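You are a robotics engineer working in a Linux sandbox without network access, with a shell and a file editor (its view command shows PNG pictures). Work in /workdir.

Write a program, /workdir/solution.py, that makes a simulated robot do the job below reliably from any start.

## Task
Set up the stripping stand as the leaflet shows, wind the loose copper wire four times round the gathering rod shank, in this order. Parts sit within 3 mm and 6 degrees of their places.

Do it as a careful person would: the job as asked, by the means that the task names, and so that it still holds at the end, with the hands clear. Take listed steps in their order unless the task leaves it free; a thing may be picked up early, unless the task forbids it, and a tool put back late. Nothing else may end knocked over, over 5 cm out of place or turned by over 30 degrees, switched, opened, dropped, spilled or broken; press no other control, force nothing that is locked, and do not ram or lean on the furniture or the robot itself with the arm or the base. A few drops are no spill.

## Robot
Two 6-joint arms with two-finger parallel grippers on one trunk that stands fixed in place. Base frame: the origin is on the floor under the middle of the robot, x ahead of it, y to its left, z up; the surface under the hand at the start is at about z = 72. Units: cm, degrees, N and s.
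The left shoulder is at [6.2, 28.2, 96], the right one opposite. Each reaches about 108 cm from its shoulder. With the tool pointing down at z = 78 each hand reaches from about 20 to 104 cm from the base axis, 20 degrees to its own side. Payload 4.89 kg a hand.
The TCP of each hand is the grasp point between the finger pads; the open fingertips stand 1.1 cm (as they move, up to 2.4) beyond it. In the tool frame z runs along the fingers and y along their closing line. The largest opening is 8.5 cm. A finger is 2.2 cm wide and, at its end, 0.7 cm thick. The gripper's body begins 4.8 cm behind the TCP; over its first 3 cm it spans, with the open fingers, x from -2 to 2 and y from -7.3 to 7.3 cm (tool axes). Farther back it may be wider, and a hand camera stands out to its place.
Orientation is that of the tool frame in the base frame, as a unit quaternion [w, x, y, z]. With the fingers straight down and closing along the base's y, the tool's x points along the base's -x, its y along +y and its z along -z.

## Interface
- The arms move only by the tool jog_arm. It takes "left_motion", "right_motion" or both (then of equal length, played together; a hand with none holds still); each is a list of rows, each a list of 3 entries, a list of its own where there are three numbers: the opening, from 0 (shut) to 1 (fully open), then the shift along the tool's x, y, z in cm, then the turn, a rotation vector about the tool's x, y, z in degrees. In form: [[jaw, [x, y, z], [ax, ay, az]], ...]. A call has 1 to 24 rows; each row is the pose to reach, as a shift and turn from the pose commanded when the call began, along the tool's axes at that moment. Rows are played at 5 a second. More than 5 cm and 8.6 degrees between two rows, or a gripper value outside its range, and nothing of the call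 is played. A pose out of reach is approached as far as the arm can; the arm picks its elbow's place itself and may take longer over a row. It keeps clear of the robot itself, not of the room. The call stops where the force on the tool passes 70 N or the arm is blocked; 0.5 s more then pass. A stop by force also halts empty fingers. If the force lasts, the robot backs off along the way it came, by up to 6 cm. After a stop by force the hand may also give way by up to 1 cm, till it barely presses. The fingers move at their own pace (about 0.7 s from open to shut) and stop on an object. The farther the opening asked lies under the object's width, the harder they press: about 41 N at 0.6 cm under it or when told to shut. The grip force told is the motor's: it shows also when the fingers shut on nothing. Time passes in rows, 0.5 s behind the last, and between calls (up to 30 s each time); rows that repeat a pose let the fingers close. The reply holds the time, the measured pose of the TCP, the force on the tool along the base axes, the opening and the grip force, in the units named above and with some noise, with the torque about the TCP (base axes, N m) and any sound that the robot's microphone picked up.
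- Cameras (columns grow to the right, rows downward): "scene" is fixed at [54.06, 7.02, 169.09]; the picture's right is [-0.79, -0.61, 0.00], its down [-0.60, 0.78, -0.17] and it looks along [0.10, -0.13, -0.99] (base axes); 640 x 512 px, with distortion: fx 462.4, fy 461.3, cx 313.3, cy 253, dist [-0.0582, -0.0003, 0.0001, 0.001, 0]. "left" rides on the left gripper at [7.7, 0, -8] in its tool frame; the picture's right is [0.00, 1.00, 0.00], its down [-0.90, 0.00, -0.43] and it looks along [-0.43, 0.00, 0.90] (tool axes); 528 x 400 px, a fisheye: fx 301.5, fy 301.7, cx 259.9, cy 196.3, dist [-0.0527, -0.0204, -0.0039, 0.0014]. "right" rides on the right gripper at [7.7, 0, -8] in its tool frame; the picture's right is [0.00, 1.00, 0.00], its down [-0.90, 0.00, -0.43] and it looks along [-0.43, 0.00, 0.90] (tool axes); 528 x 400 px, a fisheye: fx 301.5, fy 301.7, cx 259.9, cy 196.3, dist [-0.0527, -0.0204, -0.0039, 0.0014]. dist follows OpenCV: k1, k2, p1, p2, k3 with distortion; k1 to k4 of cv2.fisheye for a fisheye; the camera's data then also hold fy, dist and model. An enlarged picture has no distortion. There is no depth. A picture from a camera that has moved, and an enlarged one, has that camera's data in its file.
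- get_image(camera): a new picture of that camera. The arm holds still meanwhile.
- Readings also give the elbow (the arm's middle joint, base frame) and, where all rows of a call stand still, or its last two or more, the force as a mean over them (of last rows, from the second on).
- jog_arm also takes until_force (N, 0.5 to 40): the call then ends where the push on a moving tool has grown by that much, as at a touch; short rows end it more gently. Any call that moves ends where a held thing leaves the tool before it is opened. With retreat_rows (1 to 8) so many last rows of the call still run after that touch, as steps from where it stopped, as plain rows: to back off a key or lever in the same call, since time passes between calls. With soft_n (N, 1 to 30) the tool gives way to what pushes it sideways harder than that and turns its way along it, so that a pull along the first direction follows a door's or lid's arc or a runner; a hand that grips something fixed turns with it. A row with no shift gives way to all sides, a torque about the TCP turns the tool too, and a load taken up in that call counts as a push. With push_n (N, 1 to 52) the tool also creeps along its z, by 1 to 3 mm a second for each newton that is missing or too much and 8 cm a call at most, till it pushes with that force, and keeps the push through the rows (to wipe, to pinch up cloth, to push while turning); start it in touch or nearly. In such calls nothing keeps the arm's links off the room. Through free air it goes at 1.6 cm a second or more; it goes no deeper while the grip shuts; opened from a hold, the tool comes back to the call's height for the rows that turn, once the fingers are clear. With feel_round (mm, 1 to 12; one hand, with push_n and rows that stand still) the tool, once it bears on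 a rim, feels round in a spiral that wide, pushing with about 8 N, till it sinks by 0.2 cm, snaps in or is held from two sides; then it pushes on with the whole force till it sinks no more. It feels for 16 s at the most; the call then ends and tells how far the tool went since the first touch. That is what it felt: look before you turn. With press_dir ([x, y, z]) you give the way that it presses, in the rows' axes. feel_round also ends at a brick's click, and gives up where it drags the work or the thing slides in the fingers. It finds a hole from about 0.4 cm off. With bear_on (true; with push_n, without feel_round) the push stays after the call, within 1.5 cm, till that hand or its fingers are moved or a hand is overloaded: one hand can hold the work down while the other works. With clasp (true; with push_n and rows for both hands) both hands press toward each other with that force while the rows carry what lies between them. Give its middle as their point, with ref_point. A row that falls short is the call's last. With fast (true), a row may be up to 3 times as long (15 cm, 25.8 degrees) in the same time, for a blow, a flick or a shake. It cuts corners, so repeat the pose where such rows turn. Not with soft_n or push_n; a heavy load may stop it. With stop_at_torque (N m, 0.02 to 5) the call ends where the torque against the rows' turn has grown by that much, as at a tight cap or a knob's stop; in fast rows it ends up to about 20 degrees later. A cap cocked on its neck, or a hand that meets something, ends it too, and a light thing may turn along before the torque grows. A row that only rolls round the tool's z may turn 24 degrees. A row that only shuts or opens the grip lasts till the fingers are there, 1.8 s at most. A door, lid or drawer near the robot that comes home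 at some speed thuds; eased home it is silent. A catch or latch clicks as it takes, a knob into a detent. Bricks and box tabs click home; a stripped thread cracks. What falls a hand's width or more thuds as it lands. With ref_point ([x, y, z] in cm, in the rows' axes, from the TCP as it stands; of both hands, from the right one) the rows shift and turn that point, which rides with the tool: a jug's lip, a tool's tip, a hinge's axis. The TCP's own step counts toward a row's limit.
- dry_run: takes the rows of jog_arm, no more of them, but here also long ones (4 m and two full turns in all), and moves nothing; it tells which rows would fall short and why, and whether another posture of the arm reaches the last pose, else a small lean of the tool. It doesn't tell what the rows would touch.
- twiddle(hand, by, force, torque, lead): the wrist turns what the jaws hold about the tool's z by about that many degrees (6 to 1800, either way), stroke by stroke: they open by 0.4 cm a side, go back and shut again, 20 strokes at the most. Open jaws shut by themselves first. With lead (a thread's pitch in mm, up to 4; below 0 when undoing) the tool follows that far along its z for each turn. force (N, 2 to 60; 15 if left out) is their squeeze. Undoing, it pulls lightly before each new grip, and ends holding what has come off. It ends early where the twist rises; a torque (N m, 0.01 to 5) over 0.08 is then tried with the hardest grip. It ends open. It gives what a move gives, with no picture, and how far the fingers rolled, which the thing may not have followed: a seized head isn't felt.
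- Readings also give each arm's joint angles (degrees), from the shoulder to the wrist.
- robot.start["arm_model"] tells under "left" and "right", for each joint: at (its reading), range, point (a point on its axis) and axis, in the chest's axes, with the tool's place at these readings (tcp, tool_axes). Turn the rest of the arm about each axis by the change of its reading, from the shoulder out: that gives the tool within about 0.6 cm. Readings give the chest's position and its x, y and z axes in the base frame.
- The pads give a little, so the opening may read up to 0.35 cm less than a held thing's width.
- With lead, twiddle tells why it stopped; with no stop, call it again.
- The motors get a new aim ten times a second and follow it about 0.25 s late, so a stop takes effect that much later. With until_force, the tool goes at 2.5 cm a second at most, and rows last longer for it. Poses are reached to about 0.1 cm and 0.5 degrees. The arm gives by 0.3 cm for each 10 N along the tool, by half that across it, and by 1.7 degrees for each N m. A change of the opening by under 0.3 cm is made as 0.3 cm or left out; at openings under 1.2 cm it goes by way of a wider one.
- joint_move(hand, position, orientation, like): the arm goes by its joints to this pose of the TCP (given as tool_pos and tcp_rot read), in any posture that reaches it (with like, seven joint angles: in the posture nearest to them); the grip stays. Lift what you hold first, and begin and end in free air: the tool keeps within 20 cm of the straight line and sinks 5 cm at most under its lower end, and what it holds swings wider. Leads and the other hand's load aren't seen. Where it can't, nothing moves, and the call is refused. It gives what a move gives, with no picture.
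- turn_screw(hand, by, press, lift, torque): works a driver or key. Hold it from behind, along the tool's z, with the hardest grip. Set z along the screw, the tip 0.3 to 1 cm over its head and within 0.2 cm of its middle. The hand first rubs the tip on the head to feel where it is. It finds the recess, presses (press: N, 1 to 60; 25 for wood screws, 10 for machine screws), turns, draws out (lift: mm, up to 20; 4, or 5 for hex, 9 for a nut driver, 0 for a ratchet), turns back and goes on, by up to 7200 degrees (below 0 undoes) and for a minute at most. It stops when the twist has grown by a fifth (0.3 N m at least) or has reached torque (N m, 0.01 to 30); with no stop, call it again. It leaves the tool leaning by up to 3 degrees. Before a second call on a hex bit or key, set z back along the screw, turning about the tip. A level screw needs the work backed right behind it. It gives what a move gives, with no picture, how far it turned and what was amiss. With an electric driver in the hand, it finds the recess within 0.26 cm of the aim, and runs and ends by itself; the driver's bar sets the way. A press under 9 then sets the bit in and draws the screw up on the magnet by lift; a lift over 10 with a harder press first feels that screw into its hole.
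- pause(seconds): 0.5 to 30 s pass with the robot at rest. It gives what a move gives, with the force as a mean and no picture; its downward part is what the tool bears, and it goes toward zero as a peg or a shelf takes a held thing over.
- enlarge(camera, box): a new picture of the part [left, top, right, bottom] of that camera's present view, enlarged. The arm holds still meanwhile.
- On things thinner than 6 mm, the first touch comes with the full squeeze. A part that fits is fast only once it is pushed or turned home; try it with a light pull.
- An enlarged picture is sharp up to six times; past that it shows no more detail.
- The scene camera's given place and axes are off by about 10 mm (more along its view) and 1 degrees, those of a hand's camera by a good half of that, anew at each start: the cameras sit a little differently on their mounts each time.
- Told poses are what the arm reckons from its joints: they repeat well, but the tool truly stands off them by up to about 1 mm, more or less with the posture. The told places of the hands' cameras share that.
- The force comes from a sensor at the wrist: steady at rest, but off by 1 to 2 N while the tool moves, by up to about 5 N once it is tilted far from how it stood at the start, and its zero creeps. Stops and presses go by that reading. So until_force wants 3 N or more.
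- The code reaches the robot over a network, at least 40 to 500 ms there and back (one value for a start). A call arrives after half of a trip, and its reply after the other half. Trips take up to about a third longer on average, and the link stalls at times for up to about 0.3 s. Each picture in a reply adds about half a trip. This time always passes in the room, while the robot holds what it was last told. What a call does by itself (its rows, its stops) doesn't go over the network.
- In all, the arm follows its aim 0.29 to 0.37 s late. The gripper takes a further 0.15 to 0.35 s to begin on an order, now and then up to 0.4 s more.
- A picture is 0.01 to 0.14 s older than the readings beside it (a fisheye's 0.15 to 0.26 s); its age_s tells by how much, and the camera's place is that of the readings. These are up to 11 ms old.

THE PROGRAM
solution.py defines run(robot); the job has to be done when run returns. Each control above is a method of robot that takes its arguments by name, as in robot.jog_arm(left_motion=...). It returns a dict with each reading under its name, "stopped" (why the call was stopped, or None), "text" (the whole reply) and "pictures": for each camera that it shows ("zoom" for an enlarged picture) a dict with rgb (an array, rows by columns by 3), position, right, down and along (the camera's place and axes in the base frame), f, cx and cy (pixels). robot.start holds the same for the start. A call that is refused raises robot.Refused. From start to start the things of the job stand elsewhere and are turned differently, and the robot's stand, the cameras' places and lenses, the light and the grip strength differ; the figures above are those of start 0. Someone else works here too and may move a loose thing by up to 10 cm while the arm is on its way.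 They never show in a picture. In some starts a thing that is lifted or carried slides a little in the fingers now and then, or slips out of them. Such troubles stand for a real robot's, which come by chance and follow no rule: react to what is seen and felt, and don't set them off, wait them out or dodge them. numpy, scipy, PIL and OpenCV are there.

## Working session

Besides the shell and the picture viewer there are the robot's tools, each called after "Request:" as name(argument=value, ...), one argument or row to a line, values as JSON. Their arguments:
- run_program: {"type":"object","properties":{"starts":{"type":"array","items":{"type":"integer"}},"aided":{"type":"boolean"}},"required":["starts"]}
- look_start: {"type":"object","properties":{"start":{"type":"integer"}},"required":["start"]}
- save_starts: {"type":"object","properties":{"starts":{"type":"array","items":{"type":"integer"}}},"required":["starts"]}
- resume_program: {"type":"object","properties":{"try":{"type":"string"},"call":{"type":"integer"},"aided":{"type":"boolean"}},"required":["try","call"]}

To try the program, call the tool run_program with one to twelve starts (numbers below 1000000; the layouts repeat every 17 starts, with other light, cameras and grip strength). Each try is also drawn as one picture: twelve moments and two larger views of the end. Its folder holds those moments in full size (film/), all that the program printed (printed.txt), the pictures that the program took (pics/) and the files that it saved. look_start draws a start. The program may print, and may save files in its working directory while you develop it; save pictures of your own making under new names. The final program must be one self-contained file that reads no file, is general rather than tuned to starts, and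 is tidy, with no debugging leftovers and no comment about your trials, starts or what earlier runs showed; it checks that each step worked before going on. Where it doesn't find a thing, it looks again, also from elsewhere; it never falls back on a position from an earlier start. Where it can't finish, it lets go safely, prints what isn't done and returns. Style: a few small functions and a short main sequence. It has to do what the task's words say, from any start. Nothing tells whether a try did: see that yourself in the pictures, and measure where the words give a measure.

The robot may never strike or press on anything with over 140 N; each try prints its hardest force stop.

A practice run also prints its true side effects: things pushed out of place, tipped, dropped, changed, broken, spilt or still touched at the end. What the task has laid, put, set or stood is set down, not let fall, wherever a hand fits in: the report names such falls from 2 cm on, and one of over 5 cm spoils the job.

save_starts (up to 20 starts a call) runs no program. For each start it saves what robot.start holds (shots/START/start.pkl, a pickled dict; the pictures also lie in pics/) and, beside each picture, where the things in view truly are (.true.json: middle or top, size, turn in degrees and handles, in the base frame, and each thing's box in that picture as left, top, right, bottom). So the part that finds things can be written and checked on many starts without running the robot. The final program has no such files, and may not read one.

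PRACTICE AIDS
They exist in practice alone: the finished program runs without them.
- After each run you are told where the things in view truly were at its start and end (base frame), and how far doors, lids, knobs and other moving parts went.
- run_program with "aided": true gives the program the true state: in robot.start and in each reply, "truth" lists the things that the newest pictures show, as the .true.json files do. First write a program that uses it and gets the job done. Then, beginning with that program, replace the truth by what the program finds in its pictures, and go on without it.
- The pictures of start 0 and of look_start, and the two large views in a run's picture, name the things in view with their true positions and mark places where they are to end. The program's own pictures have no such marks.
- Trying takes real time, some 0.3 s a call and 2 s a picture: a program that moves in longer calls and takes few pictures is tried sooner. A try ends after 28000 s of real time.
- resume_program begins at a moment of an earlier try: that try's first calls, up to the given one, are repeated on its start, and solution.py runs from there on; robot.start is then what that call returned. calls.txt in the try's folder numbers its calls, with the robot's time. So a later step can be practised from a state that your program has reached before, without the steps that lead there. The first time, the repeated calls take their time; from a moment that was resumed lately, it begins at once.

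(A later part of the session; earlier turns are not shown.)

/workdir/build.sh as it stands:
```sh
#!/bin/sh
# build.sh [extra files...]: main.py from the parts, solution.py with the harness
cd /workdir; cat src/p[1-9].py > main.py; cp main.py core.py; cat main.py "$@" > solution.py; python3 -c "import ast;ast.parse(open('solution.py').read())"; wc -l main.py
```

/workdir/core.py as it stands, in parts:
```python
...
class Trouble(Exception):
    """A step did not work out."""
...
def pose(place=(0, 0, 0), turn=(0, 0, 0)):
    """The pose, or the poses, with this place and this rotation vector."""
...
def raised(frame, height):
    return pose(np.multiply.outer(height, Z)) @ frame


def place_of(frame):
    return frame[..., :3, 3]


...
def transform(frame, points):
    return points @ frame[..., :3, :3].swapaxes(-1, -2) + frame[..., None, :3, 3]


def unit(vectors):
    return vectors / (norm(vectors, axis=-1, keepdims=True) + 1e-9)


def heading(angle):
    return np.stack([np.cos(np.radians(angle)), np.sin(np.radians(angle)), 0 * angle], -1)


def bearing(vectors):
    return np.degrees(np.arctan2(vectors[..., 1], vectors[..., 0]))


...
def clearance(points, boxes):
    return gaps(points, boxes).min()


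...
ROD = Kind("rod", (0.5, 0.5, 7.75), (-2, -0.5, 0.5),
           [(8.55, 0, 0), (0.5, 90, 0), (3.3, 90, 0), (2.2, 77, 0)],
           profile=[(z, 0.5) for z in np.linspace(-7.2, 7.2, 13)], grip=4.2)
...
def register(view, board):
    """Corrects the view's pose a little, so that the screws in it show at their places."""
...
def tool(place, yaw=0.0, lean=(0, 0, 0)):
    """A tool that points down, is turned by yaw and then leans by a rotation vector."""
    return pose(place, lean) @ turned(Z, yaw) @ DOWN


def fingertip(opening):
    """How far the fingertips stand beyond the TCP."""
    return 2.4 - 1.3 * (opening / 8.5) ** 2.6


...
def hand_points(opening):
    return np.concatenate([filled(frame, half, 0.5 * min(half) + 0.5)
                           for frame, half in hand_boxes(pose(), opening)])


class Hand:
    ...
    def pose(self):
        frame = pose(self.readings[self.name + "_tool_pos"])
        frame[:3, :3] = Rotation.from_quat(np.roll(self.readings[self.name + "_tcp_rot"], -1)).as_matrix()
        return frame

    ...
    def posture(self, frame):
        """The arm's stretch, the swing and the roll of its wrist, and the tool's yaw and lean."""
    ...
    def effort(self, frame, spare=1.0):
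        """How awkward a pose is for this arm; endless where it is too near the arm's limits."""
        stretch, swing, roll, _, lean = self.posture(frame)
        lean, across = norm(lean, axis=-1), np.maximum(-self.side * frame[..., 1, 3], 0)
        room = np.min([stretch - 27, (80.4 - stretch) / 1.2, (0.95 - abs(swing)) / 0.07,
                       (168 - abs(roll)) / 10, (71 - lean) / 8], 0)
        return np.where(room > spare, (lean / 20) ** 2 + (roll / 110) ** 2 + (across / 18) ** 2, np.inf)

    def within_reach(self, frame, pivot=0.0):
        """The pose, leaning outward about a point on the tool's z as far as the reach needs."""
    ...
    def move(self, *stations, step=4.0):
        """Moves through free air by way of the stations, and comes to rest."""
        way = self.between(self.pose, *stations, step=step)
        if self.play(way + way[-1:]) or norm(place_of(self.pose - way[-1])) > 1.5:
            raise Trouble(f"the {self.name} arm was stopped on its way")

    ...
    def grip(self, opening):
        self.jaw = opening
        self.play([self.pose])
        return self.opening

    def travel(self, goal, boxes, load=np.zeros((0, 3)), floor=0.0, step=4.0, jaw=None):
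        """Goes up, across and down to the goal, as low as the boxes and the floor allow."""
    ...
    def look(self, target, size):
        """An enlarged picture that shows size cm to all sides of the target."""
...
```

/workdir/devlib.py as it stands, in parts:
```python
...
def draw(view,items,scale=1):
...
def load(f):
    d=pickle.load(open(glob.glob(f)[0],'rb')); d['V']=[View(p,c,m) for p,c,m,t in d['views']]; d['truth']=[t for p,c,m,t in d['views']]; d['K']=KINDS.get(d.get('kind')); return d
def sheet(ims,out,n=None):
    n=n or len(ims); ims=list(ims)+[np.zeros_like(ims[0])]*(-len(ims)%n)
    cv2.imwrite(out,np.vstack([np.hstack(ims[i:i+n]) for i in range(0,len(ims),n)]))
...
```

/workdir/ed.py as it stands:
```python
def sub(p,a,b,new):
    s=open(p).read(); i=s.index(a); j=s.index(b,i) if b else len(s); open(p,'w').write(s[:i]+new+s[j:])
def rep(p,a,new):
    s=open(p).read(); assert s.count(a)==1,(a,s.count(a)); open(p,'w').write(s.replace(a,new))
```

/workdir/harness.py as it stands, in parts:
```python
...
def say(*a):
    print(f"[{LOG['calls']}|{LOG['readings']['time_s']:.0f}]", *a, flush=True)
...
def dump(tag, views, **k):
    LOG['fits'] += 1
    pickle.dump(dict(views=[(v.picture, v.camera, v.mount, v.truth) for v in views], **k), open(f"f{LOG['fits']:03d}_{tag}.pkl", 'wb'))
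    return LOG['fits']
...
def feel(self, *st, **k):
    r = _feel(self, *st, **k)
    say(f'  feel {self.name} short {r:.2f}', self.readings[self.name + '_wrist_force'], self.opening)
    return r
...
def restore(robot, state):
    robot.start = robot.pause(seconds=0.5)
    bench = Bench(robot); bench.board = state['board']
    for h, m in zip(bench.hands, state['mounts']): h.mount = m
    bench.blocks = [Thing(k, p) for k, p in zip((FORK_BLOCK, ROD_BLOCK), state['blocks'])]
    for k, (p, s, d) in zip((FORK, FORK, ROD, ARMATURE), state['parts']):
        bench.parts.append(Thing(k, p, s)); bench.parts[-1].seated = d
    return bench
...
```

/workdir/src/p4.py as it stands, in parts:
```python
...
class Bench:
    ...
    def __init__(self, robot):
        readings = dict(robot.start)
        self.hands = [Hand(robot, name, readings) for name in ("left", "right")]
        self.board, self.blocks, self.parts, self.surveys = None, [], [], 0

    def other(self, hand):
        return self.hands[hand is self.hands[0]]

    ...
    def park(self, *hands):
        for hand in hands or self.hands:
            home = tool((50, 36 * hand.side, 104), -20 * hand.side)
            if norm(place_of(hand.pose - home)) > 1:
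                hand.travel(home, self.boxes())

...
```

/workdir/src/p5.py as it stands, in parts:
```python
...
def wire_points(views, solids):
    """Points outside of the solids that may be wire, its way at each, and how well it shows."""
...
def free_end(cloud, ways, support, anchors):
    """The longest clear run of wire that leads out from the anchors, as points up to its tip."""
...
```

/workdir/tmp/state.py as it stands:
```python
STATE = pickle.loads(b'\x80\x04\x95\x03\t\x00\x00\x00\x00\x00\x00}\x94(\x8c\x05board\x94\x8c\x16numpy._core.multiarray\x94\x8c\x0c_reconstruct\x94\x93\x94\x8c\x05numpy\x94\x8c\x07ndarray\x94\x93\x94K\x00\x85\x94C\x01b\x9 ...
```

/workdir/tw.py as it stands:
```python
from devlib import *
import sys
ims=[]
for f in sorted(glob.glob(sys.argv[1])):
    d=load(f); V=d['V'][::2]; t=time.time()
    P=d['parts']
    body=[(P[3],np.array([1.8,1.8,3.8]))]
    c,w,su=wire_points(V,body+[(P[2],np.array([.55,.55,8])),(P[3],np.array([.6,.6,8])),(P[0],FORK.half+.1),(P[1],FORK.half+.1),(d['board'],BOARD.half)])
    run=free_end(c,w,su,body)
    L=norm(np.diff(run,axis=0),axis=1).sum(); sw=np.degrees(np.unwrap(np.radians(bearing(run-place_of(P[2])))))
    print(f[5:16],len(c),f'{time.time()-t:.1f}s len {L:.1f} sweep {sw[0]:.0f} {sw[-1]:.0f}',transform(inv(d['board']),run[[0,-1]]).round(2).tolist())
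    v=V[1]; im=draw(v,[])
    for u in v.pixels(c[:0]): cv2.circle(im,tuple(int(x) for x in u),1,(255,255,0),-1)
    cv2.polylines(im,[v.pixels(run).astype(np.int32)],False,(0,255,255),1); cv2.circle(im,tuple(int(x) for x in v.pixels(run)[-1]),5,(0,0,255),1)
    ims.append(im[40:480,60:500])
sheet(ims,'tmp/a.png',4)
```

View /workdir/tmp/a.png

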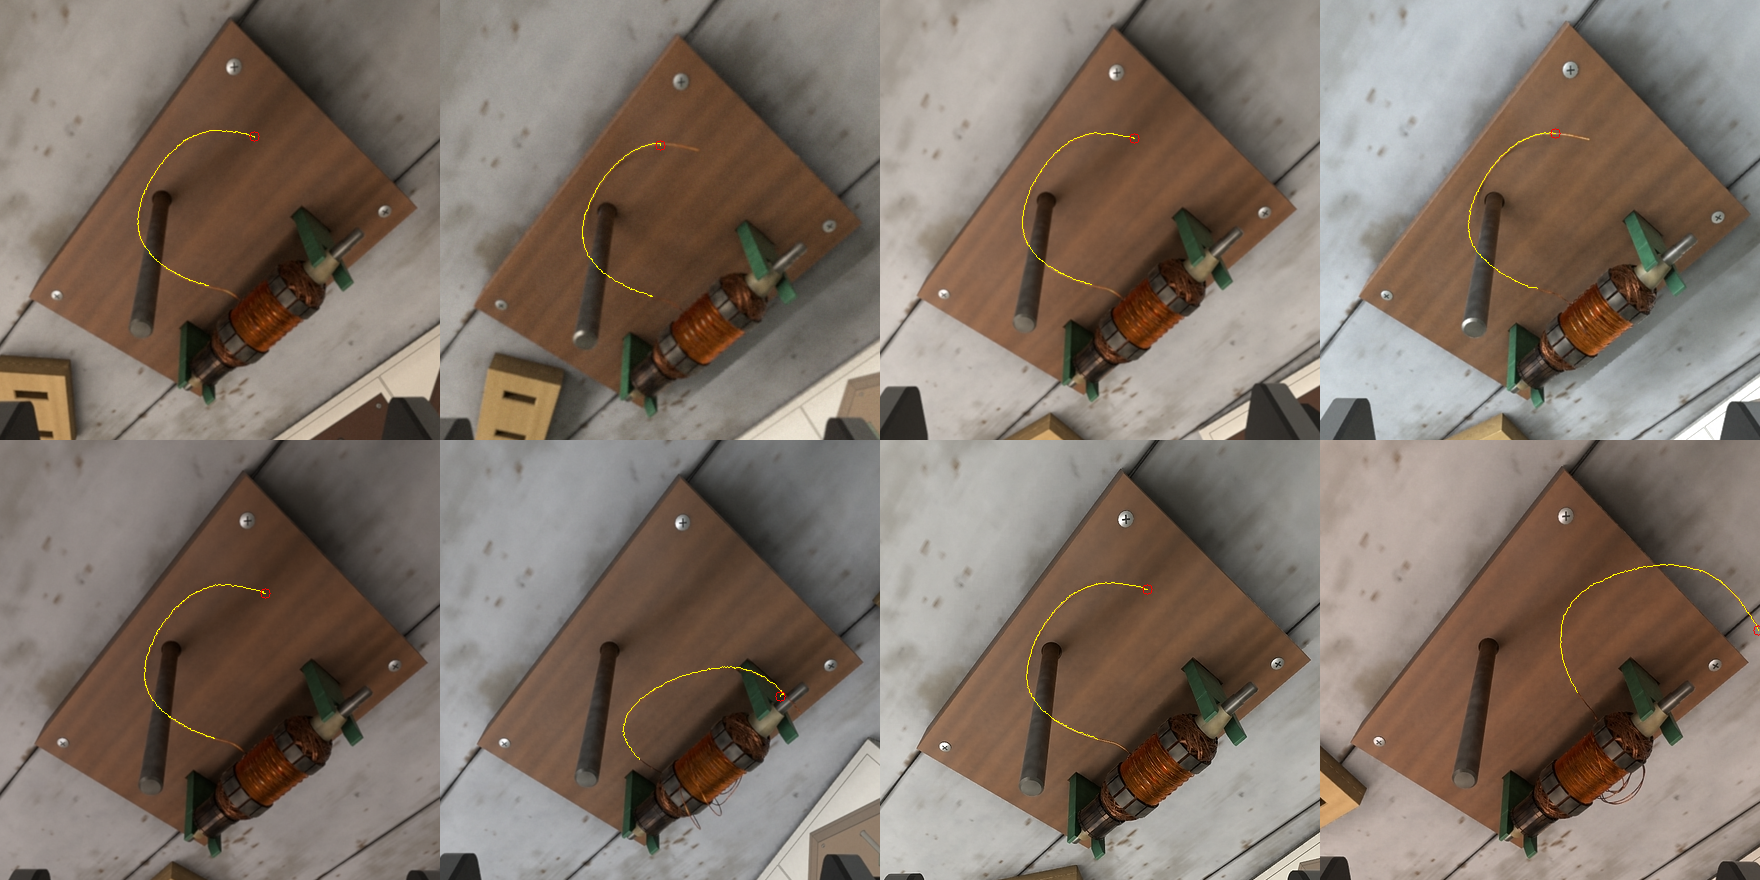

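```bash
cd /workdir && cat >> src/p5.py <<'E'


def trace_wire(bench):
    """The wire's free end as evenly spaced points up to its tip, and their sweeps round the rod."""
    *_, rod, armature = bench.parts
    body, wrapped_on = (armature.pose, (1.8, 1.8, 3.8)), abs(bench.sweep) > 330
    anchors = [body] + [(rod.pose, ROD.half)] * wrapped_on
    solids = bench.boxes(but=armature) + [body, (armature.pose, (0.6, 0.6, 8))]
    target = place_of(bench.board @ pose((-2, 1.5, 5)))
    for _ in range(2):
        views = [register(view, bench.board) for hand in bench.hands for view in bench.views(
            hand, target, 13, [(180, 82), (130, 62), (75, 66), (205, 50)])]
        run = free_end(*wire_points(views, solids), anchors)
        if len(run) < 4:
            raise Trouble("the wire's free end was not found")
        if norm(run[-1] - target) < 12:
            break
        target = (run[0] + run[-1]) / 2
    along = np.r_[0, np.cumsum(norm(np.diff(run, axis=0), axis=1))]
    run = np.column_stack([np.interp(np.arange(0, along[-1], 0.25), along, axis) for axis in run.T])
    sweeps = np.unwrap(bearing(transform(inv(rod.seat), run)), period=360)
    return run, sweeps + 360 * round((bench.sweep - sweeps[-1]) / 360) * wrapped_on


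# ---------------------------------------------------------------- winding the wire

TURNS = 4
FULL_SWEEP = 360 * TURNS + 160  # a wire that merely passes the rod sweeps nearly half a turn
SPRINGBACK = 40
TURN_LENGTH = 3.5
COIL_HEIGHT = 4.8  # of the fingertips over the rod's middle


def pinch_pose(hand, point, yaw):
    """The tool pose, shut and within reach, that has its fingertips at the point."""
    return hand.within_reach(tool(point + fingertip(0) * Z, yaw), fingertip(0))


def pinch(bench, run):
    """Pinches the wire as near to its tip as there is room; tells with which hand and where."""
    options, boxes = [], bench.boxes()
    for i in range(max(len(run) - 5, 2), 1, -2):
        yaw, point = bearing(run[min(i + 3, len(run) - 1)] - run[max(i - 3, 0)]), run[i] - 0.6 * Z
        point[2] += max(0.2 - clearance(point[None], boxes[:2]), 0)
        for hand, frame in [(h, pinch_pose(h, point, yaw + flip)) for h in bench.hands for flip in (0, 180)]:
            body = transform(raised(frame, [0, 2.5, 5]), hand_points(2.0))
            if hand.effort(frame, 0) < np.inf and clearance(body, boxes) > 0.1:
                options.append((hand.effort(frame, 0) - 0.5 * i, hand, frame, i))
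    if not options:
        raise Trouble("there is no room to pinch the wire")
    _, hand, frame, i = min(options, key=lambda option: option[0])
    bench.park(bench.other(hand))
    hand.travel(hand.within_reach(raised(frame, 7)), boxes, jaw=2.0)
    hand.feel(frame, force=6, step=0.5)
    hand.grip(0)
    return hand, i


def spiral(bench, hand, start):
    """Sweeps and tool poses that lead the pinched wire round the rod, ever nearer as it is used up."""
    rod, end = bench.parts[2], FULL_SWEEP + SPRINGBACK
    taut = min(max(abs(start) + 20, 180), end)
    radius = norm(place_of(inv(rod.seat) @ hand.pose @ pose(fingertip(0) * Z))[:2])
    sweeps = np.r_[abs(start), np.arange(abs(start) // 15 * 15 + 15, end, 15), end]
    radii = np.interp(sweeps, (abs(start), taut, end), (max(radius, 4), 4 + TURN_LENGTH * (end - taut) / 360, 4))
    sweeps = np.copysign(sweeps, start)
    points = transform(rod.seat, radii[:, None] * heading(sweeps) + COIL_HEIGHT * Z)
    return sweeps, [pinch_pose(hand, point, 0) for point in points]


def wind(bench):
    run, sweeps = trace_wire(bench)
    hand, i = pinch(bench, run)
    sweeps, frames = spiral(bench, hand, sweeps[i])
    hand.move(hand.within_reach(raised(hand.pose, frames[0][2, 3] - hand.pose[2, 3])), step=1.5)
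    done = 0
    for stop in [*np.flatnonzero(sweeps % 180 == 90), len(sweeps) - 1]:
        hand.move(*frames[done:stop + 1], step=2.2)
        done = stop + 1
        check_wire(bench, hand, sweeps[stop])
    hand.grip(2.0)
    hand.move(hand.within_reach(raised(hand.pose, 7)), step=2)
E
python3 - <<'E'
from ed import *
rep('src/p4.py','self.board, self.blocks, self.parts, self.surveys = None, [], [], 0','self.board, self.blocks, self.parts = None, [], []\n        self.surveys, self.sweep = 0, 0.0')
E
cat > devw.sh <<'E'
#!/bin/sh
# devw.sh snippet.py run_glob : embeds the last state of every matching run; STATE is chosen by the resumed arm pose / board truth
cd /workdir; python3 - "$2" > tmp/state.py <<'P'
import sys,glob,pickle,re
S=[]
for d in glob.glob(sys.argv[1]):
    f=max(glob.glob(d+'/state_*.pkl'),key=lambda s:int(re.findall(r'(\d+)\.pkl',s)[0])); S.append((d,pickle.load(open(f,'rb'))))
print('STATES = pickle.loads(%r)' % pickle.dumps(dict(S)))
P
./build.sh harness.py tmp/state.py "$1"
E
chmod +x devw.sh; ls runs/026_*/state_* | awk -F'[_.]' '{a[$2]=a[$2]" "$3} END{for(k in a) print k,a[k]}'
cat > tmp/snip.py <<'E'
def check_wire(bench, hand, sweep):
    tip = place_of(hand.pose @ pose(2.4 * Z)); toward = unit((place_of(bench.parts[2].seat) - tip) * (1, 1, 0))
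    v = hand.look(tip + 2.5 * toward, 5)
    dump('held', [v], tip=tip, rod=bench.parts[2].seat, sweep=sweep, tool=hand.pose)
    say(sweep, np.round(tip - place_of(bench.parts[2].seat), 1), hand.posture(hand.pose)[4].round(), hand.readings[hand.name + '_wrist_force'])
def closeups(bench):
    rod = place_of(bench.parts[2].seat)
    V = [v for hand in bench.hands for v in bench.views(hand, rod + 2 * Z, 4.5, [(100, 35), (160, 35)], 22)]
    dump('coil', V)
    say([(t['name'][:12], t.get('centre')) for t in V[-1].truth or [] if 'block' not in t['name'] and 'shank' not in t['name']])
def _run(robot):
    bench = restore(robot, STATES[KEY])
    wind(bench)
    closeups(bench)
    bench.park()
KEY = 'runs/026_start17'
E
./devw.sh tmp/snip.py 'runs/026_*'
```

```text
start24/state  0 126 23 49 73 98
start28/state  0 128 23 50 74 99
start17/state  0 109 136 23 49 84
start18/state  0 104 132 23 54 79
start22/state  0 126 23 50 74 99
start20/state  0 125 23 48 72 97
start19/state  0 105 132 23 56 80
start23/state  0 102 129 23 52 77
991 main.py
```

```bash
cd /workdir && sed -n '135,138p' runs/026_start17/calls.txt | cut -c1-100; cat > devw.sh <<'E'
#!/bin/sh
# devw.sh snippet.py run_glob : embeds every state of the matching runs; here(robot) restores the one that fits the resumed time
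cd /workdir; python3 - "$2" > tmp/state.py <<'P'
import sys,glob,pickle,re
S=[]
for d in glob.glob(sys.argv[1]):
    for f in glob.glob(d+'/state_*.pkl'):
        n=int(re.findall(r'(\d+)\.pkl',f)[0])
        if n>100:
            t=[l for l in open(d+'/log.txt') if l.startswith(f'[{n}|')][-1].split(']')[0].split('|')[1]
            S.append((float(t),pickle.load(open(f,'rb')),f))
print('STATES = pickle.loads(%r)' % pickle.dumps(S))
print('''def here(robot):
    bench = restore(robot, STATES[0][1]); t = robot.start['time_s']
    s = min(STATES, key=lambda s: abs(s[0] + 1 - t)); print(s[2], s[0], t)
    return restore(robot, s[1])''')
P
./build.sh harness.py tmp/state.py "$1"
E
sed -i "s/restore(robot, STATES\[KEY\])/here(robot)/; /^KEY/d" tmp/snip.py; ./devw.sh tmp/snip.py 'runs/026_*'; grep -h lambda runs/026_*/log.txt
```

```text
135 312.6 s enlarge
136 316.0 s jog_arm
137 320.0 s jog_arm
138 320.1 s enlarge
991 main.py
[136|316] ===== <lambda>
[132|326] ===== <lambda>
[132|307] ===== <lambda>
[125|300] ===== <lambda>
[126|308] ===== <lambda>
[129|321] ===== <lambda>
[126|336] ===== <lambda>
[128|328] ===== <lambda>
```

Request:
resume_program(
  try="runs/026_start17",
  call=136,
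  aided=true,
)

```text
start 17: the program ran to its end; ended at 457 s after 59 calls; force stops 0; side effects: none; picture: runs/027_start17/film.png
truly, at the start (base frame, cm): stand fork middle [70.8, -25.5, 77.2], turned -56.0 degrees; stand fork middle [73.6, -29.6, 77.2], turned -56.0 degrees; gathering rod middle [86.5, 11.1, 80.5], turned -105.0 degrees; scorched armature middle [70.3, 22.6, 73.8], turned -63.0 degrees; loose copper wire middle [68.3, 22.3, 73.4]; gathering rod shank top [86.5, 11.1, 80.5], turned 180.0 degrees; slotted block middle [72.2, -27.6, 73.1], turned -56.0 degrees; rod block middle [86.5, 11.1, 73.4], turned -105.0 degrees
truly, at the end (base frame, cm): stand fork middle [77.3, 1.0, 77.0], turned 90.0 degrees; stand fork middle [77.3, -11.0, 77.0], turned -90.0 degrees; gathering rod middle [69.1, -4.0, 80.6], turned -114.0 degrees; scorched armature middle [77.4, -4.8, 79.6], turned -90.0 degrees; loose copper wire middle [74.6, -4.5, 80.9]; gathering rod shank top [69.1, -4.0, 80.6], turned 11.0 degrees; slotted block middle [72.2, -27.5, 73.1], turned -56.0 degrees
runs/026_start17/state_136.pkl 316.0 317.1
[23|374]   feel right short 0.04 [0.0, 0.2, 0.8] 2.01
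[28|386] -450.0 [  0.  -15.5   4.8] [ 0.  0. -0.] [0.6, 2.2, 0.6]
[31|393] -630.0 [ 0.  13.8  4.9] [ 0.  0. -0.] [-0.5, 0.4, 0.5]
[34|399] -810.0 [ -0.  -12.1   4.9] [ 0.  0. -0.] [1.0, 1.6, 0.4]
[37|406] -990.0 [-0.  10.3  4.8] [ 0. -0.  0.] [0.0, 0.4, 0.7]
[40|412] -1170.0 [-0.  -8.6  4.8] [-0.  0.  0.] [0.7, 1.0, 0.5]
[42|416] -1350.0 [0.  6.8 4.8] [ 0.  0. -0.] [-0.5, 0.4, 0.4]
[44|420] -1530.0 [ 0.1 -5.1  4.8] [-0. -0.  0.] [0.9, 0.5, 0.5]
[46|422] -1640.0 [-3.7  1.4  4.8] [ 0.  0. -0.] [0.2, -0.5, 1.0]
[58|453] [('stand fork', [77.3, 1.0, 77.0]), ('stand fork', [77.3, -11.0, 77.0]), ('gathering ro', [69.1, -4.0, 80.6]), ('scorched arm', [77.4, -4.8, 79.6]), ('loose copper', [74.6, -4.5, 80.9]), ('leaflet', [102.8, 0.9, 85.3])]
[59|457] end real 400s pictures 20
```

```bash
cd /workdir && cat > th.py <<'E'
from devlib import *
import sys
ims=[]
for f in sorted(glob.glob(sys.argv[1]+'/*held.pkl'))+sorted(glob.glob(sys.argv[1]+'/*coil.pkl')):
    d=load(f); ims+=[cv2.resize(draw(v,[]),(400,400),interpolation=cv2.INTER_AREA) for v in d['V']]
sheet(ims,'tmp/a.png',4)
E
python3 th.py runs/027_start17
```

```text
(no output)
```

View /workdir/tmp/a.png

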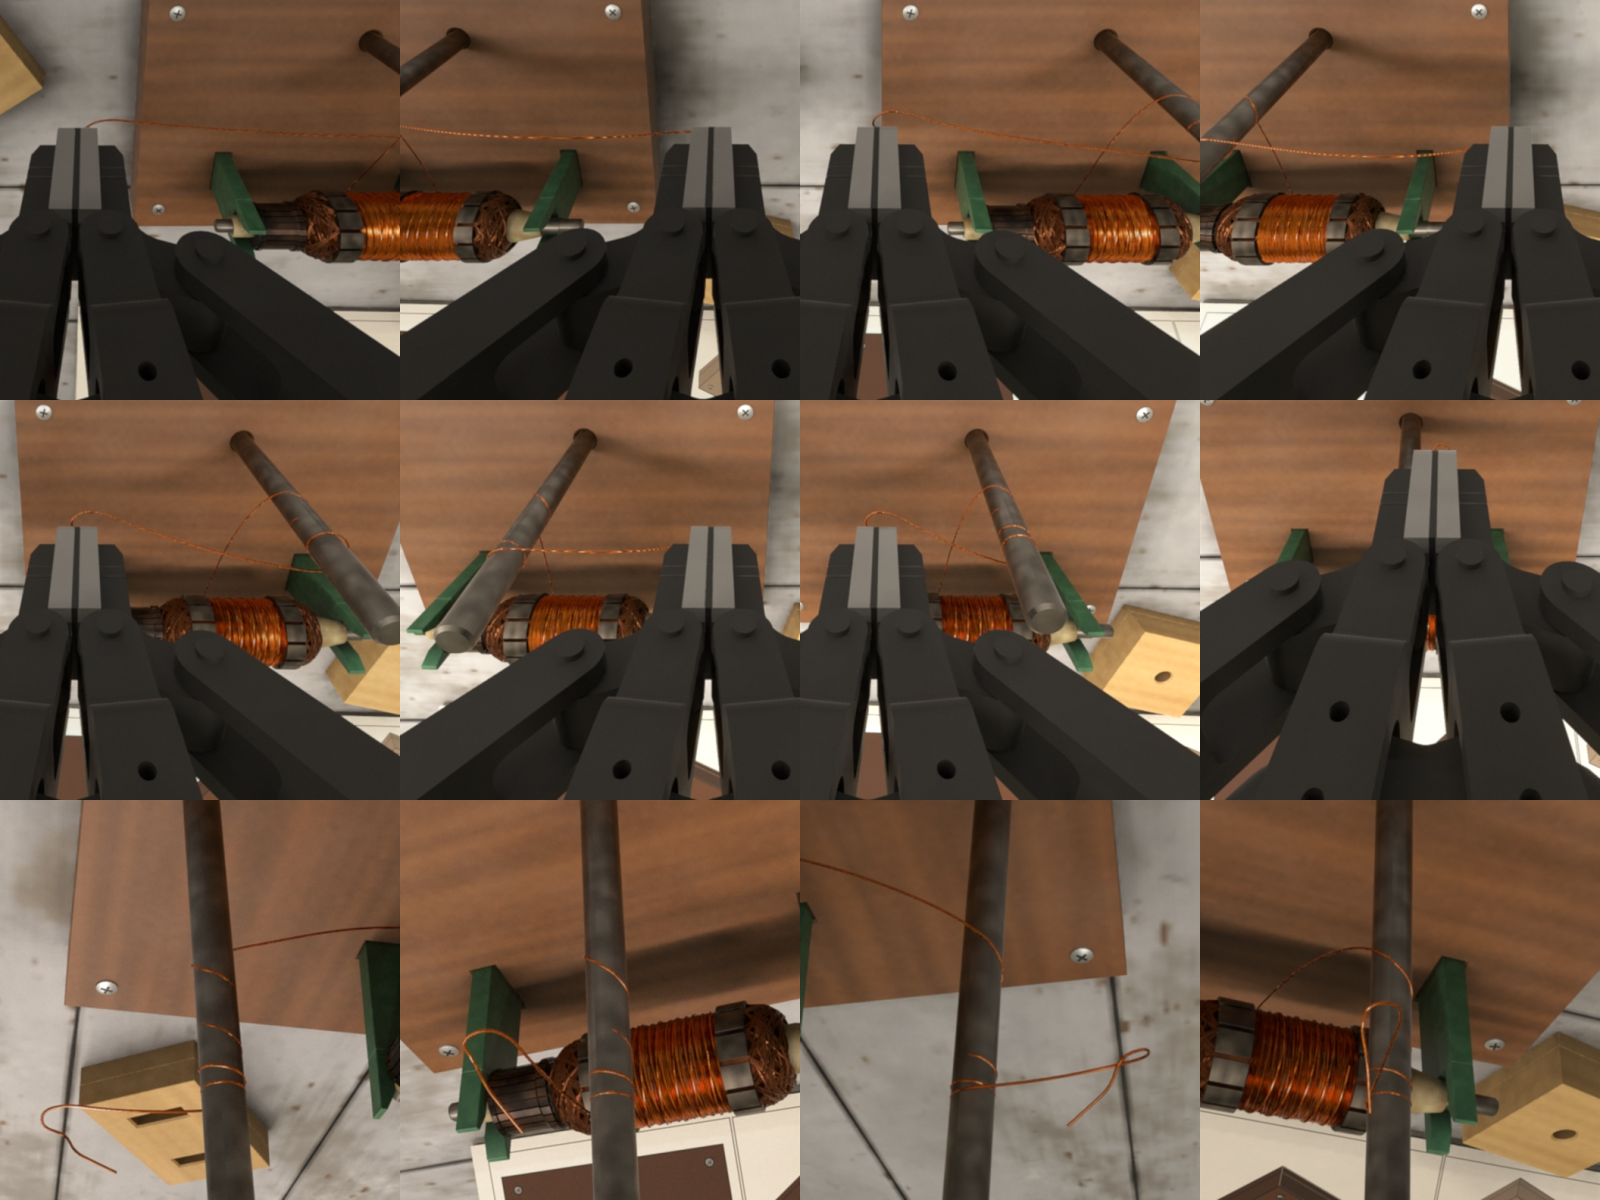

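```bash
cd /workdir; cat > tt.py <<'E'
from devlib import *
import sys
for f in sorted(glob.glob(sys.argv[1]+'/f*.pkl')):
    d=pickle.load(open(f,'rb')); t=d['views'][-1][3] or []
    print(f[-13:-4],d.get('sweep',''),[(x['name'][-4:],x.get('centre'),x.get('tilt')) for x in t if x['name'] in('scorched armature','gathering rod','stand fork')])
E
python3 tt.py runs/027_start17; tail -3 runs/027_start17/calls.txt; python3 -c "
import pickle,glob
d=pickle.load(open(glob.glob('runs/026_start17/*wire.pkl')[0],'rb')); print(d['views'][0][3])"
```

```text
f001_held -450.0 [('fork', [77.3, 1.0, 77.0], 2), ('fork', [77.3, -11.0, 77.0], 2), (' rod', [69.1, -4.3, 80.6], 3), ('ture', [77.2, -4.8, 79.6], 140)]
f002_held -630.0 [('fork', [77.3, 1.0, 77.0], 2), ('fork', [77.3, -11.0, 77.0], 2), (' rod', [69.1, -3.8, 80.6], 3), ('ture', [77.4, -4.8, 79.6], 90)]
f003_held -810.0 [('fork', [77.3, 1.0, 77.0], 2), ('fork', [77.3, -11.0, 77.0], 2), (' rod', [69.1, -4.3, 80.6], 3), ('ture', [77.4, -4.8, 79.6], 90)]
f004_held -990.0 [('fork', [77.3, 1.0, 77.0], 2), ('fork', [77.3, -11.0, 77.0], 2), (' rod', [69.1, -3.8, 80.6], 3), ('ture', [77.5, -4.8, 79.6], 72)]
f005_held -1170.0 [('fork', [77.3, 1.0, 77.0], 2), ('fork', [77.3, -11.0, 77.0], 2), (' rod', [68.9, -4.4, 80.6], 3), ('ture', [77.5, -4.8, 79.6], 72)]
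f006_held -1350.0 [('fork', [77.3, 1.0, 77.0], 2), ('fork', [77.3, -11.0, 77.0], 2), (' rod', [69.1, -3.8, 80.6], 3), ('ture', [77.5, -4.8, 79.6], 72)]
f007_held -1530.0 [('fork', [77.3, 1.0, 77.0], 2), ('fork', [77.3, -11.0, 77.0], 2), (' rod', [68.8, -4.4, 80.6], 3), ('ture', [77.5, -4.8, 79.6], 72)]
f008_held -1640.0 [('fork', [77.3, 1.0, 77.0], 2), ('fork', [77.3, -11.0, 77.0], 2), (' rod', [68.5, -3.7, 80.6], 3), ('ture', [77.5, -4.8, 79.6], 70)]
f009_coil  [('fork', [77.3, 1.0, 77.0], 2), ('fork', [77.3, -11.0, 77.0], 2), (' rod', [69.1, -4.0, 80.6], 3), ('ture', [77.4, -4.8, 79.6], 72)]
193 453.0 s jog_arm
194 453.2 s enlarge
195 456.6 s jog_arm
[{'name': 'stand fork', 'centre': [77.3, 0.8, 77.0], 'size': [0.8, 2.6, 8.4], 'yaw': 90.0, 'tilt': 0, 'foot_top_z': [72.8, 81.2]}, {'name': 'stand fork', 'centre': [77.3, -10.9, 77.0], 'size': [0.8, 2.6, 8.4], 'yaw': -90.0, 'tilt': 0, 'foot_top_z': [72.8, 81.2]}, {'name': 'gathering rod', 'centre': [68.8, -4.0, 80.6], 'size': [1.0, 1.0, 15.5], 'yaw': -124.0, 'tilt': 0, 'foot_top_z': [72.8, 88.3]}, {'name': 'scorched armature', 'centre': [77.3, -4.5, 79.6], 'size': [15.5, 3.6, 3.6], 'yaw': -90.0, 'tilt': 1, 'foot_top_z': [77.7, 81.5]}, {'name': 'loose copper wire', 'centre': [75.6, -3.8, 78.7], 'corners': [[79.1, -2.7, 79.4], [70.0, 2.9, 77.5], [67.6, -3.8, 74.9], [72.1, -7.0, 76.4]], 'top_z': 81.4}, {'name': 'gathering rod shank', 'top': [68.8, -4.0, 80.6], 'size': [11.4, 1.0], 'yaw': -23.0}, {'name': 'rod block', 'centre': [86.5, 11.2, 73.4], 'size': [7.0, 7.0, 2.8], 'yaw': -105.0, 'tilt': 0, 'foot_top_z': [72.0, 74.8]}, {'name': 'leaflet', 'centre': [102.8, 0.9, 85.3], 'size': [42.0, 19.3, 26.5], 'yaw': -92.0, 'tilt': 0, 'foot_top_z': [72.0, 98.5]}, {'name': 'slotted block', 'centre': [72.2, -27.5, 73.1], 'size': [10.0,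 6.0, 2.2], 'yaw': -56.0, 'tilt': 0, 'foot_top_z': [72.0, 74.2]}]
```

```bash
cd /workdir && cat > tmp/snip.py <<'E'
def tr(hand, tag, at):
    v = hand.look(at, 9)
    say(tag, [(x['name'][-4:], x.get('centre'), x.get('tilt')) for x in v.truth if x['name'] in ('scorched armature', 'gathering rod', 'stand fork')], hand.readings[hand.name + '_wrist_force'])
    return v
def grab(bench, hand, point, yaw, width):
    frame = hand.within_reach(tool(point + fingertip(width) * Z, yaw), fingertip(width))
    hand.travel(raised(frame, 7), bench.boxes(), jaw=width + 1.2)
    hand.feel(frame, force=6, step=.5)
    hand.grip(max(width - 1.2, 0))
    return frame
def letgo(hand, width):
    hand.grip(width + 1.2); hand.move(raised(hand.pose, 7), step=2)
def _run(robot):
    bench = restore(robot, STATES[0][1]); bench.board = [s for s in STATES if '17/state_136' in s[2]][0][1]['board']
    bench = restore(robot, [s for s in STATES if '17/state_136' in s[2]][0][1])
    hand = bench.hands[0]; rod, arm = bench.parts[2:]; mid = place_of(rod.seat) + 4 * X
    A = np.array([77.4, -4.8, 79.6])
    f = grab(bench, hand, A - .7 * Z, -90, 3.4); tr(hand, 'gripped', mid)
    hand.move(pose((-.1, .35, 0)) @ f, step=.2); tr(hand, 'shifted', mid)
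    letgo(hand, 3.4); tr(hand, 'let go', mid)
    f = grab(bench, hand, place_of(rod.seat) + (.6, 0, 6), 0, 1.0); tr(hand, 'rod gripped', mid)
    hand.move(pose((-1.2, 0, 0)) @ f, pose((-.6, 0, 0)) @ f, step=.3); tr(hand, 'rod up', mid)
    letgo(hand, 1); tr(hand, 'let go', mid)
    A = np.array([77.3, -4.45, 79.6])
    for k in range(4):
        f = grab(bench, hand, A - .7 * Z, -90, 3.4)
        hand.move(pose(A, 8 * Y) @ pose(-A) @ f, step=.3)
        letgo(hand, 3.4); v = tr(hand, 'rolled', mid)
    closeups(bench)
def closeups(bench):
    rod = place_of(bench.parts[2].seat)
    V = [v for hand in bench.hands for v in bench.views(hand, rod + 3 * X, 7, [(90, 35), (160, 60)], 24)]
    dump('coil', V)
E
./devw.sh tmp/snip.py 'runs/026_*'
```

```text
991 main.py
```

Request:
resume_program(
  try="runs/027_start17",
  call=195,
  aided=true,
)

```text
start 17: the program ran to its end; ended at 560 s after 57 calls; force stops 0; side effects: none; picture: runs/028_start17/film.png
truly, at the start (base frame, cm): stand fork middle [70.8, -25.5, 77.2], turned -56.0 degrees; stand fork middle [73.6, -29.6, 77.2], turned -56.0 degrees; gathering rod middle [86.5, 11.1, 80.5], turned -105.0 degrees; scorched armature middle [70.3, 22.6, 73.8], turned -63.0 degrees; loose copper wire middle [68.3, 22.3, 73.4]; gathering rod shank top [86.5, 11.1, 80.5], turned 180.0 degrees; slotted block middle [72.2, -27.6, 73.1], turned -56.0 degrees; rod block middle [86.5, 11.1, 73.4], turned -105.0 degrees
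truly, at the end (base frame, cm): stand fork middle [77.3, 0.8, 77.0], turned 90.0 degrees; stand fork middle [77.3, -11.0, 77.0], turned -90.0 degrees; gathering rod middle [68.8, -4.0, 80.6], turned -113.0 degrees; scorched armature middle [77.4, -4.8, 79.6], turned -90.0 degrees; loose copper wire middle [74.5, -4.3, 80.8]; gathering rod shank top [68.8, -4.0, 80.6], turned -10.0 degrees; slotted block middle [72.2, -27.5, 73.1], turned -56.0 degrees; rod block middle [86.5, 11.2, 73.4], turned -105.0 degrees; leaflet middle [102.8, 0.9, 85.3], turned -92.0 degrees
[4|468]   feel left short 0.02 [-0.3, -0.4, 0.6] 4.65
[6|469] gripped [('fork', [77.3, 1.0, 77.0], 2), ('fork', [77.3, -11.0, 77.0], 2), (' rod', [69.0, -3.9, 80.6], 2), ('ture', [77.4, -4.8, 79.6], 72)] [-0.1, 0.0, 0.7]
[8|471] shifted [('fork', [77.3, 1.0, 77.0], 2), ('fork', [77.3, -10.8, 77.0], 0), (' rod', [68.8, -4.0, 80.6], 0), ('ture', [77.3, -4.4, 79.6], 72)] [-0.5, -0.9, 1.6]
[11|474] let go [('fork', [77.3, 0.8, 77.0], 0), ('fork', [77.3, -11.0, 77.0], 2), (' rod', [68.8, -4.0, 80.6], 0), ('ture', [77.3, -4.7, 79.6], 72)] [0.2, -0.9, -0.5]
[13|482]   feel left short 0.04 [0.1, 0.1, 0.6] 2.24
[15|483] rod gripped [('fork', [77.3, 0.8, 77.0], 0), ('fork', [77.3, -11.0, 77.0], 2), (' rod', [68.8, -4.0, 80.6], 0), ('ture', [77.3, -4.7, 79.6], 72)] [0.1, -0.1, 1.0]
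[17|486] rod up [('fork', [77.3, 0.8, 77.0], 0), ('fork', [77.3, -11.0, 77.0], 2), (' rod', [68.5, -4.0, 80.6], 3), ('ture', [77.3, -4.7, 79.6], 72)] [0.9, -0.6, 0.9]
[20|489] let go [('fork', [77.3, 0.8, 77.0], 0), ('fork', [77.3, -11.0, 77.0], 2), (' rod', [68.8, -4.0, 80.5], 0), ('ture', [77.3, -4.7, 79.6], 72)] [-0.2, -0.5, -0.1]
[22|498]   feel left short 0.03 [-0.5, -0.6, 0.3] 4.59
[27|504] rolled [('fork', [77.3, 0.8, 77.0], 0), ('fork', [77.3, -10.9, 77.0], 1), (' rod', [68.8, -4.0, 80.5], 0), ('ture', [77.3, -4.7, 79.6], 64)] [-0.7, -0.1, -0.2]
[29|510]   feel left short 0.06 [0.2, -0.2, 0.8] 4.65
[34|515] rolled [('fork', [77.3, 0.8, 77.0], 0), ('fork', [77.3, -11.0, 77.0], 2), (' rod', [68.8, -4.0, 80.6], 0), ('ture', [77.4, -4.8, 79.6], 54)] [0.0, 0.1, 0.4]
[36|521]   feel left short 0.08 [0.0, 0.0, 1.1] 4.65
[41|527] rolled [('fork', [77.3, 0.8, 77.0], 0), ('fork', [77.3, -11.0, 77.0], 2), (' rod', [68.8, -4.0, 80.5], 0), ('ture', [77.3, -4.8, 79.6], 48)] [0.2, -0.3, -0.1]
[43|532]   feel left short 0.07 [0.5, -0.1, 1.2] 4.65
[48|538] rolled [('fork', [77.3, 0.8, 77.0], 1), ('fork', [77.3, -11.0, 77.0], 2), (' rod', [68.8, -4.0, 80.6], 0), ('ture', [77.4, -4.8, 79.6], 36)] [-0.1, -0.2, 0.0]
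[57|560] end real 252s pictures 14
```

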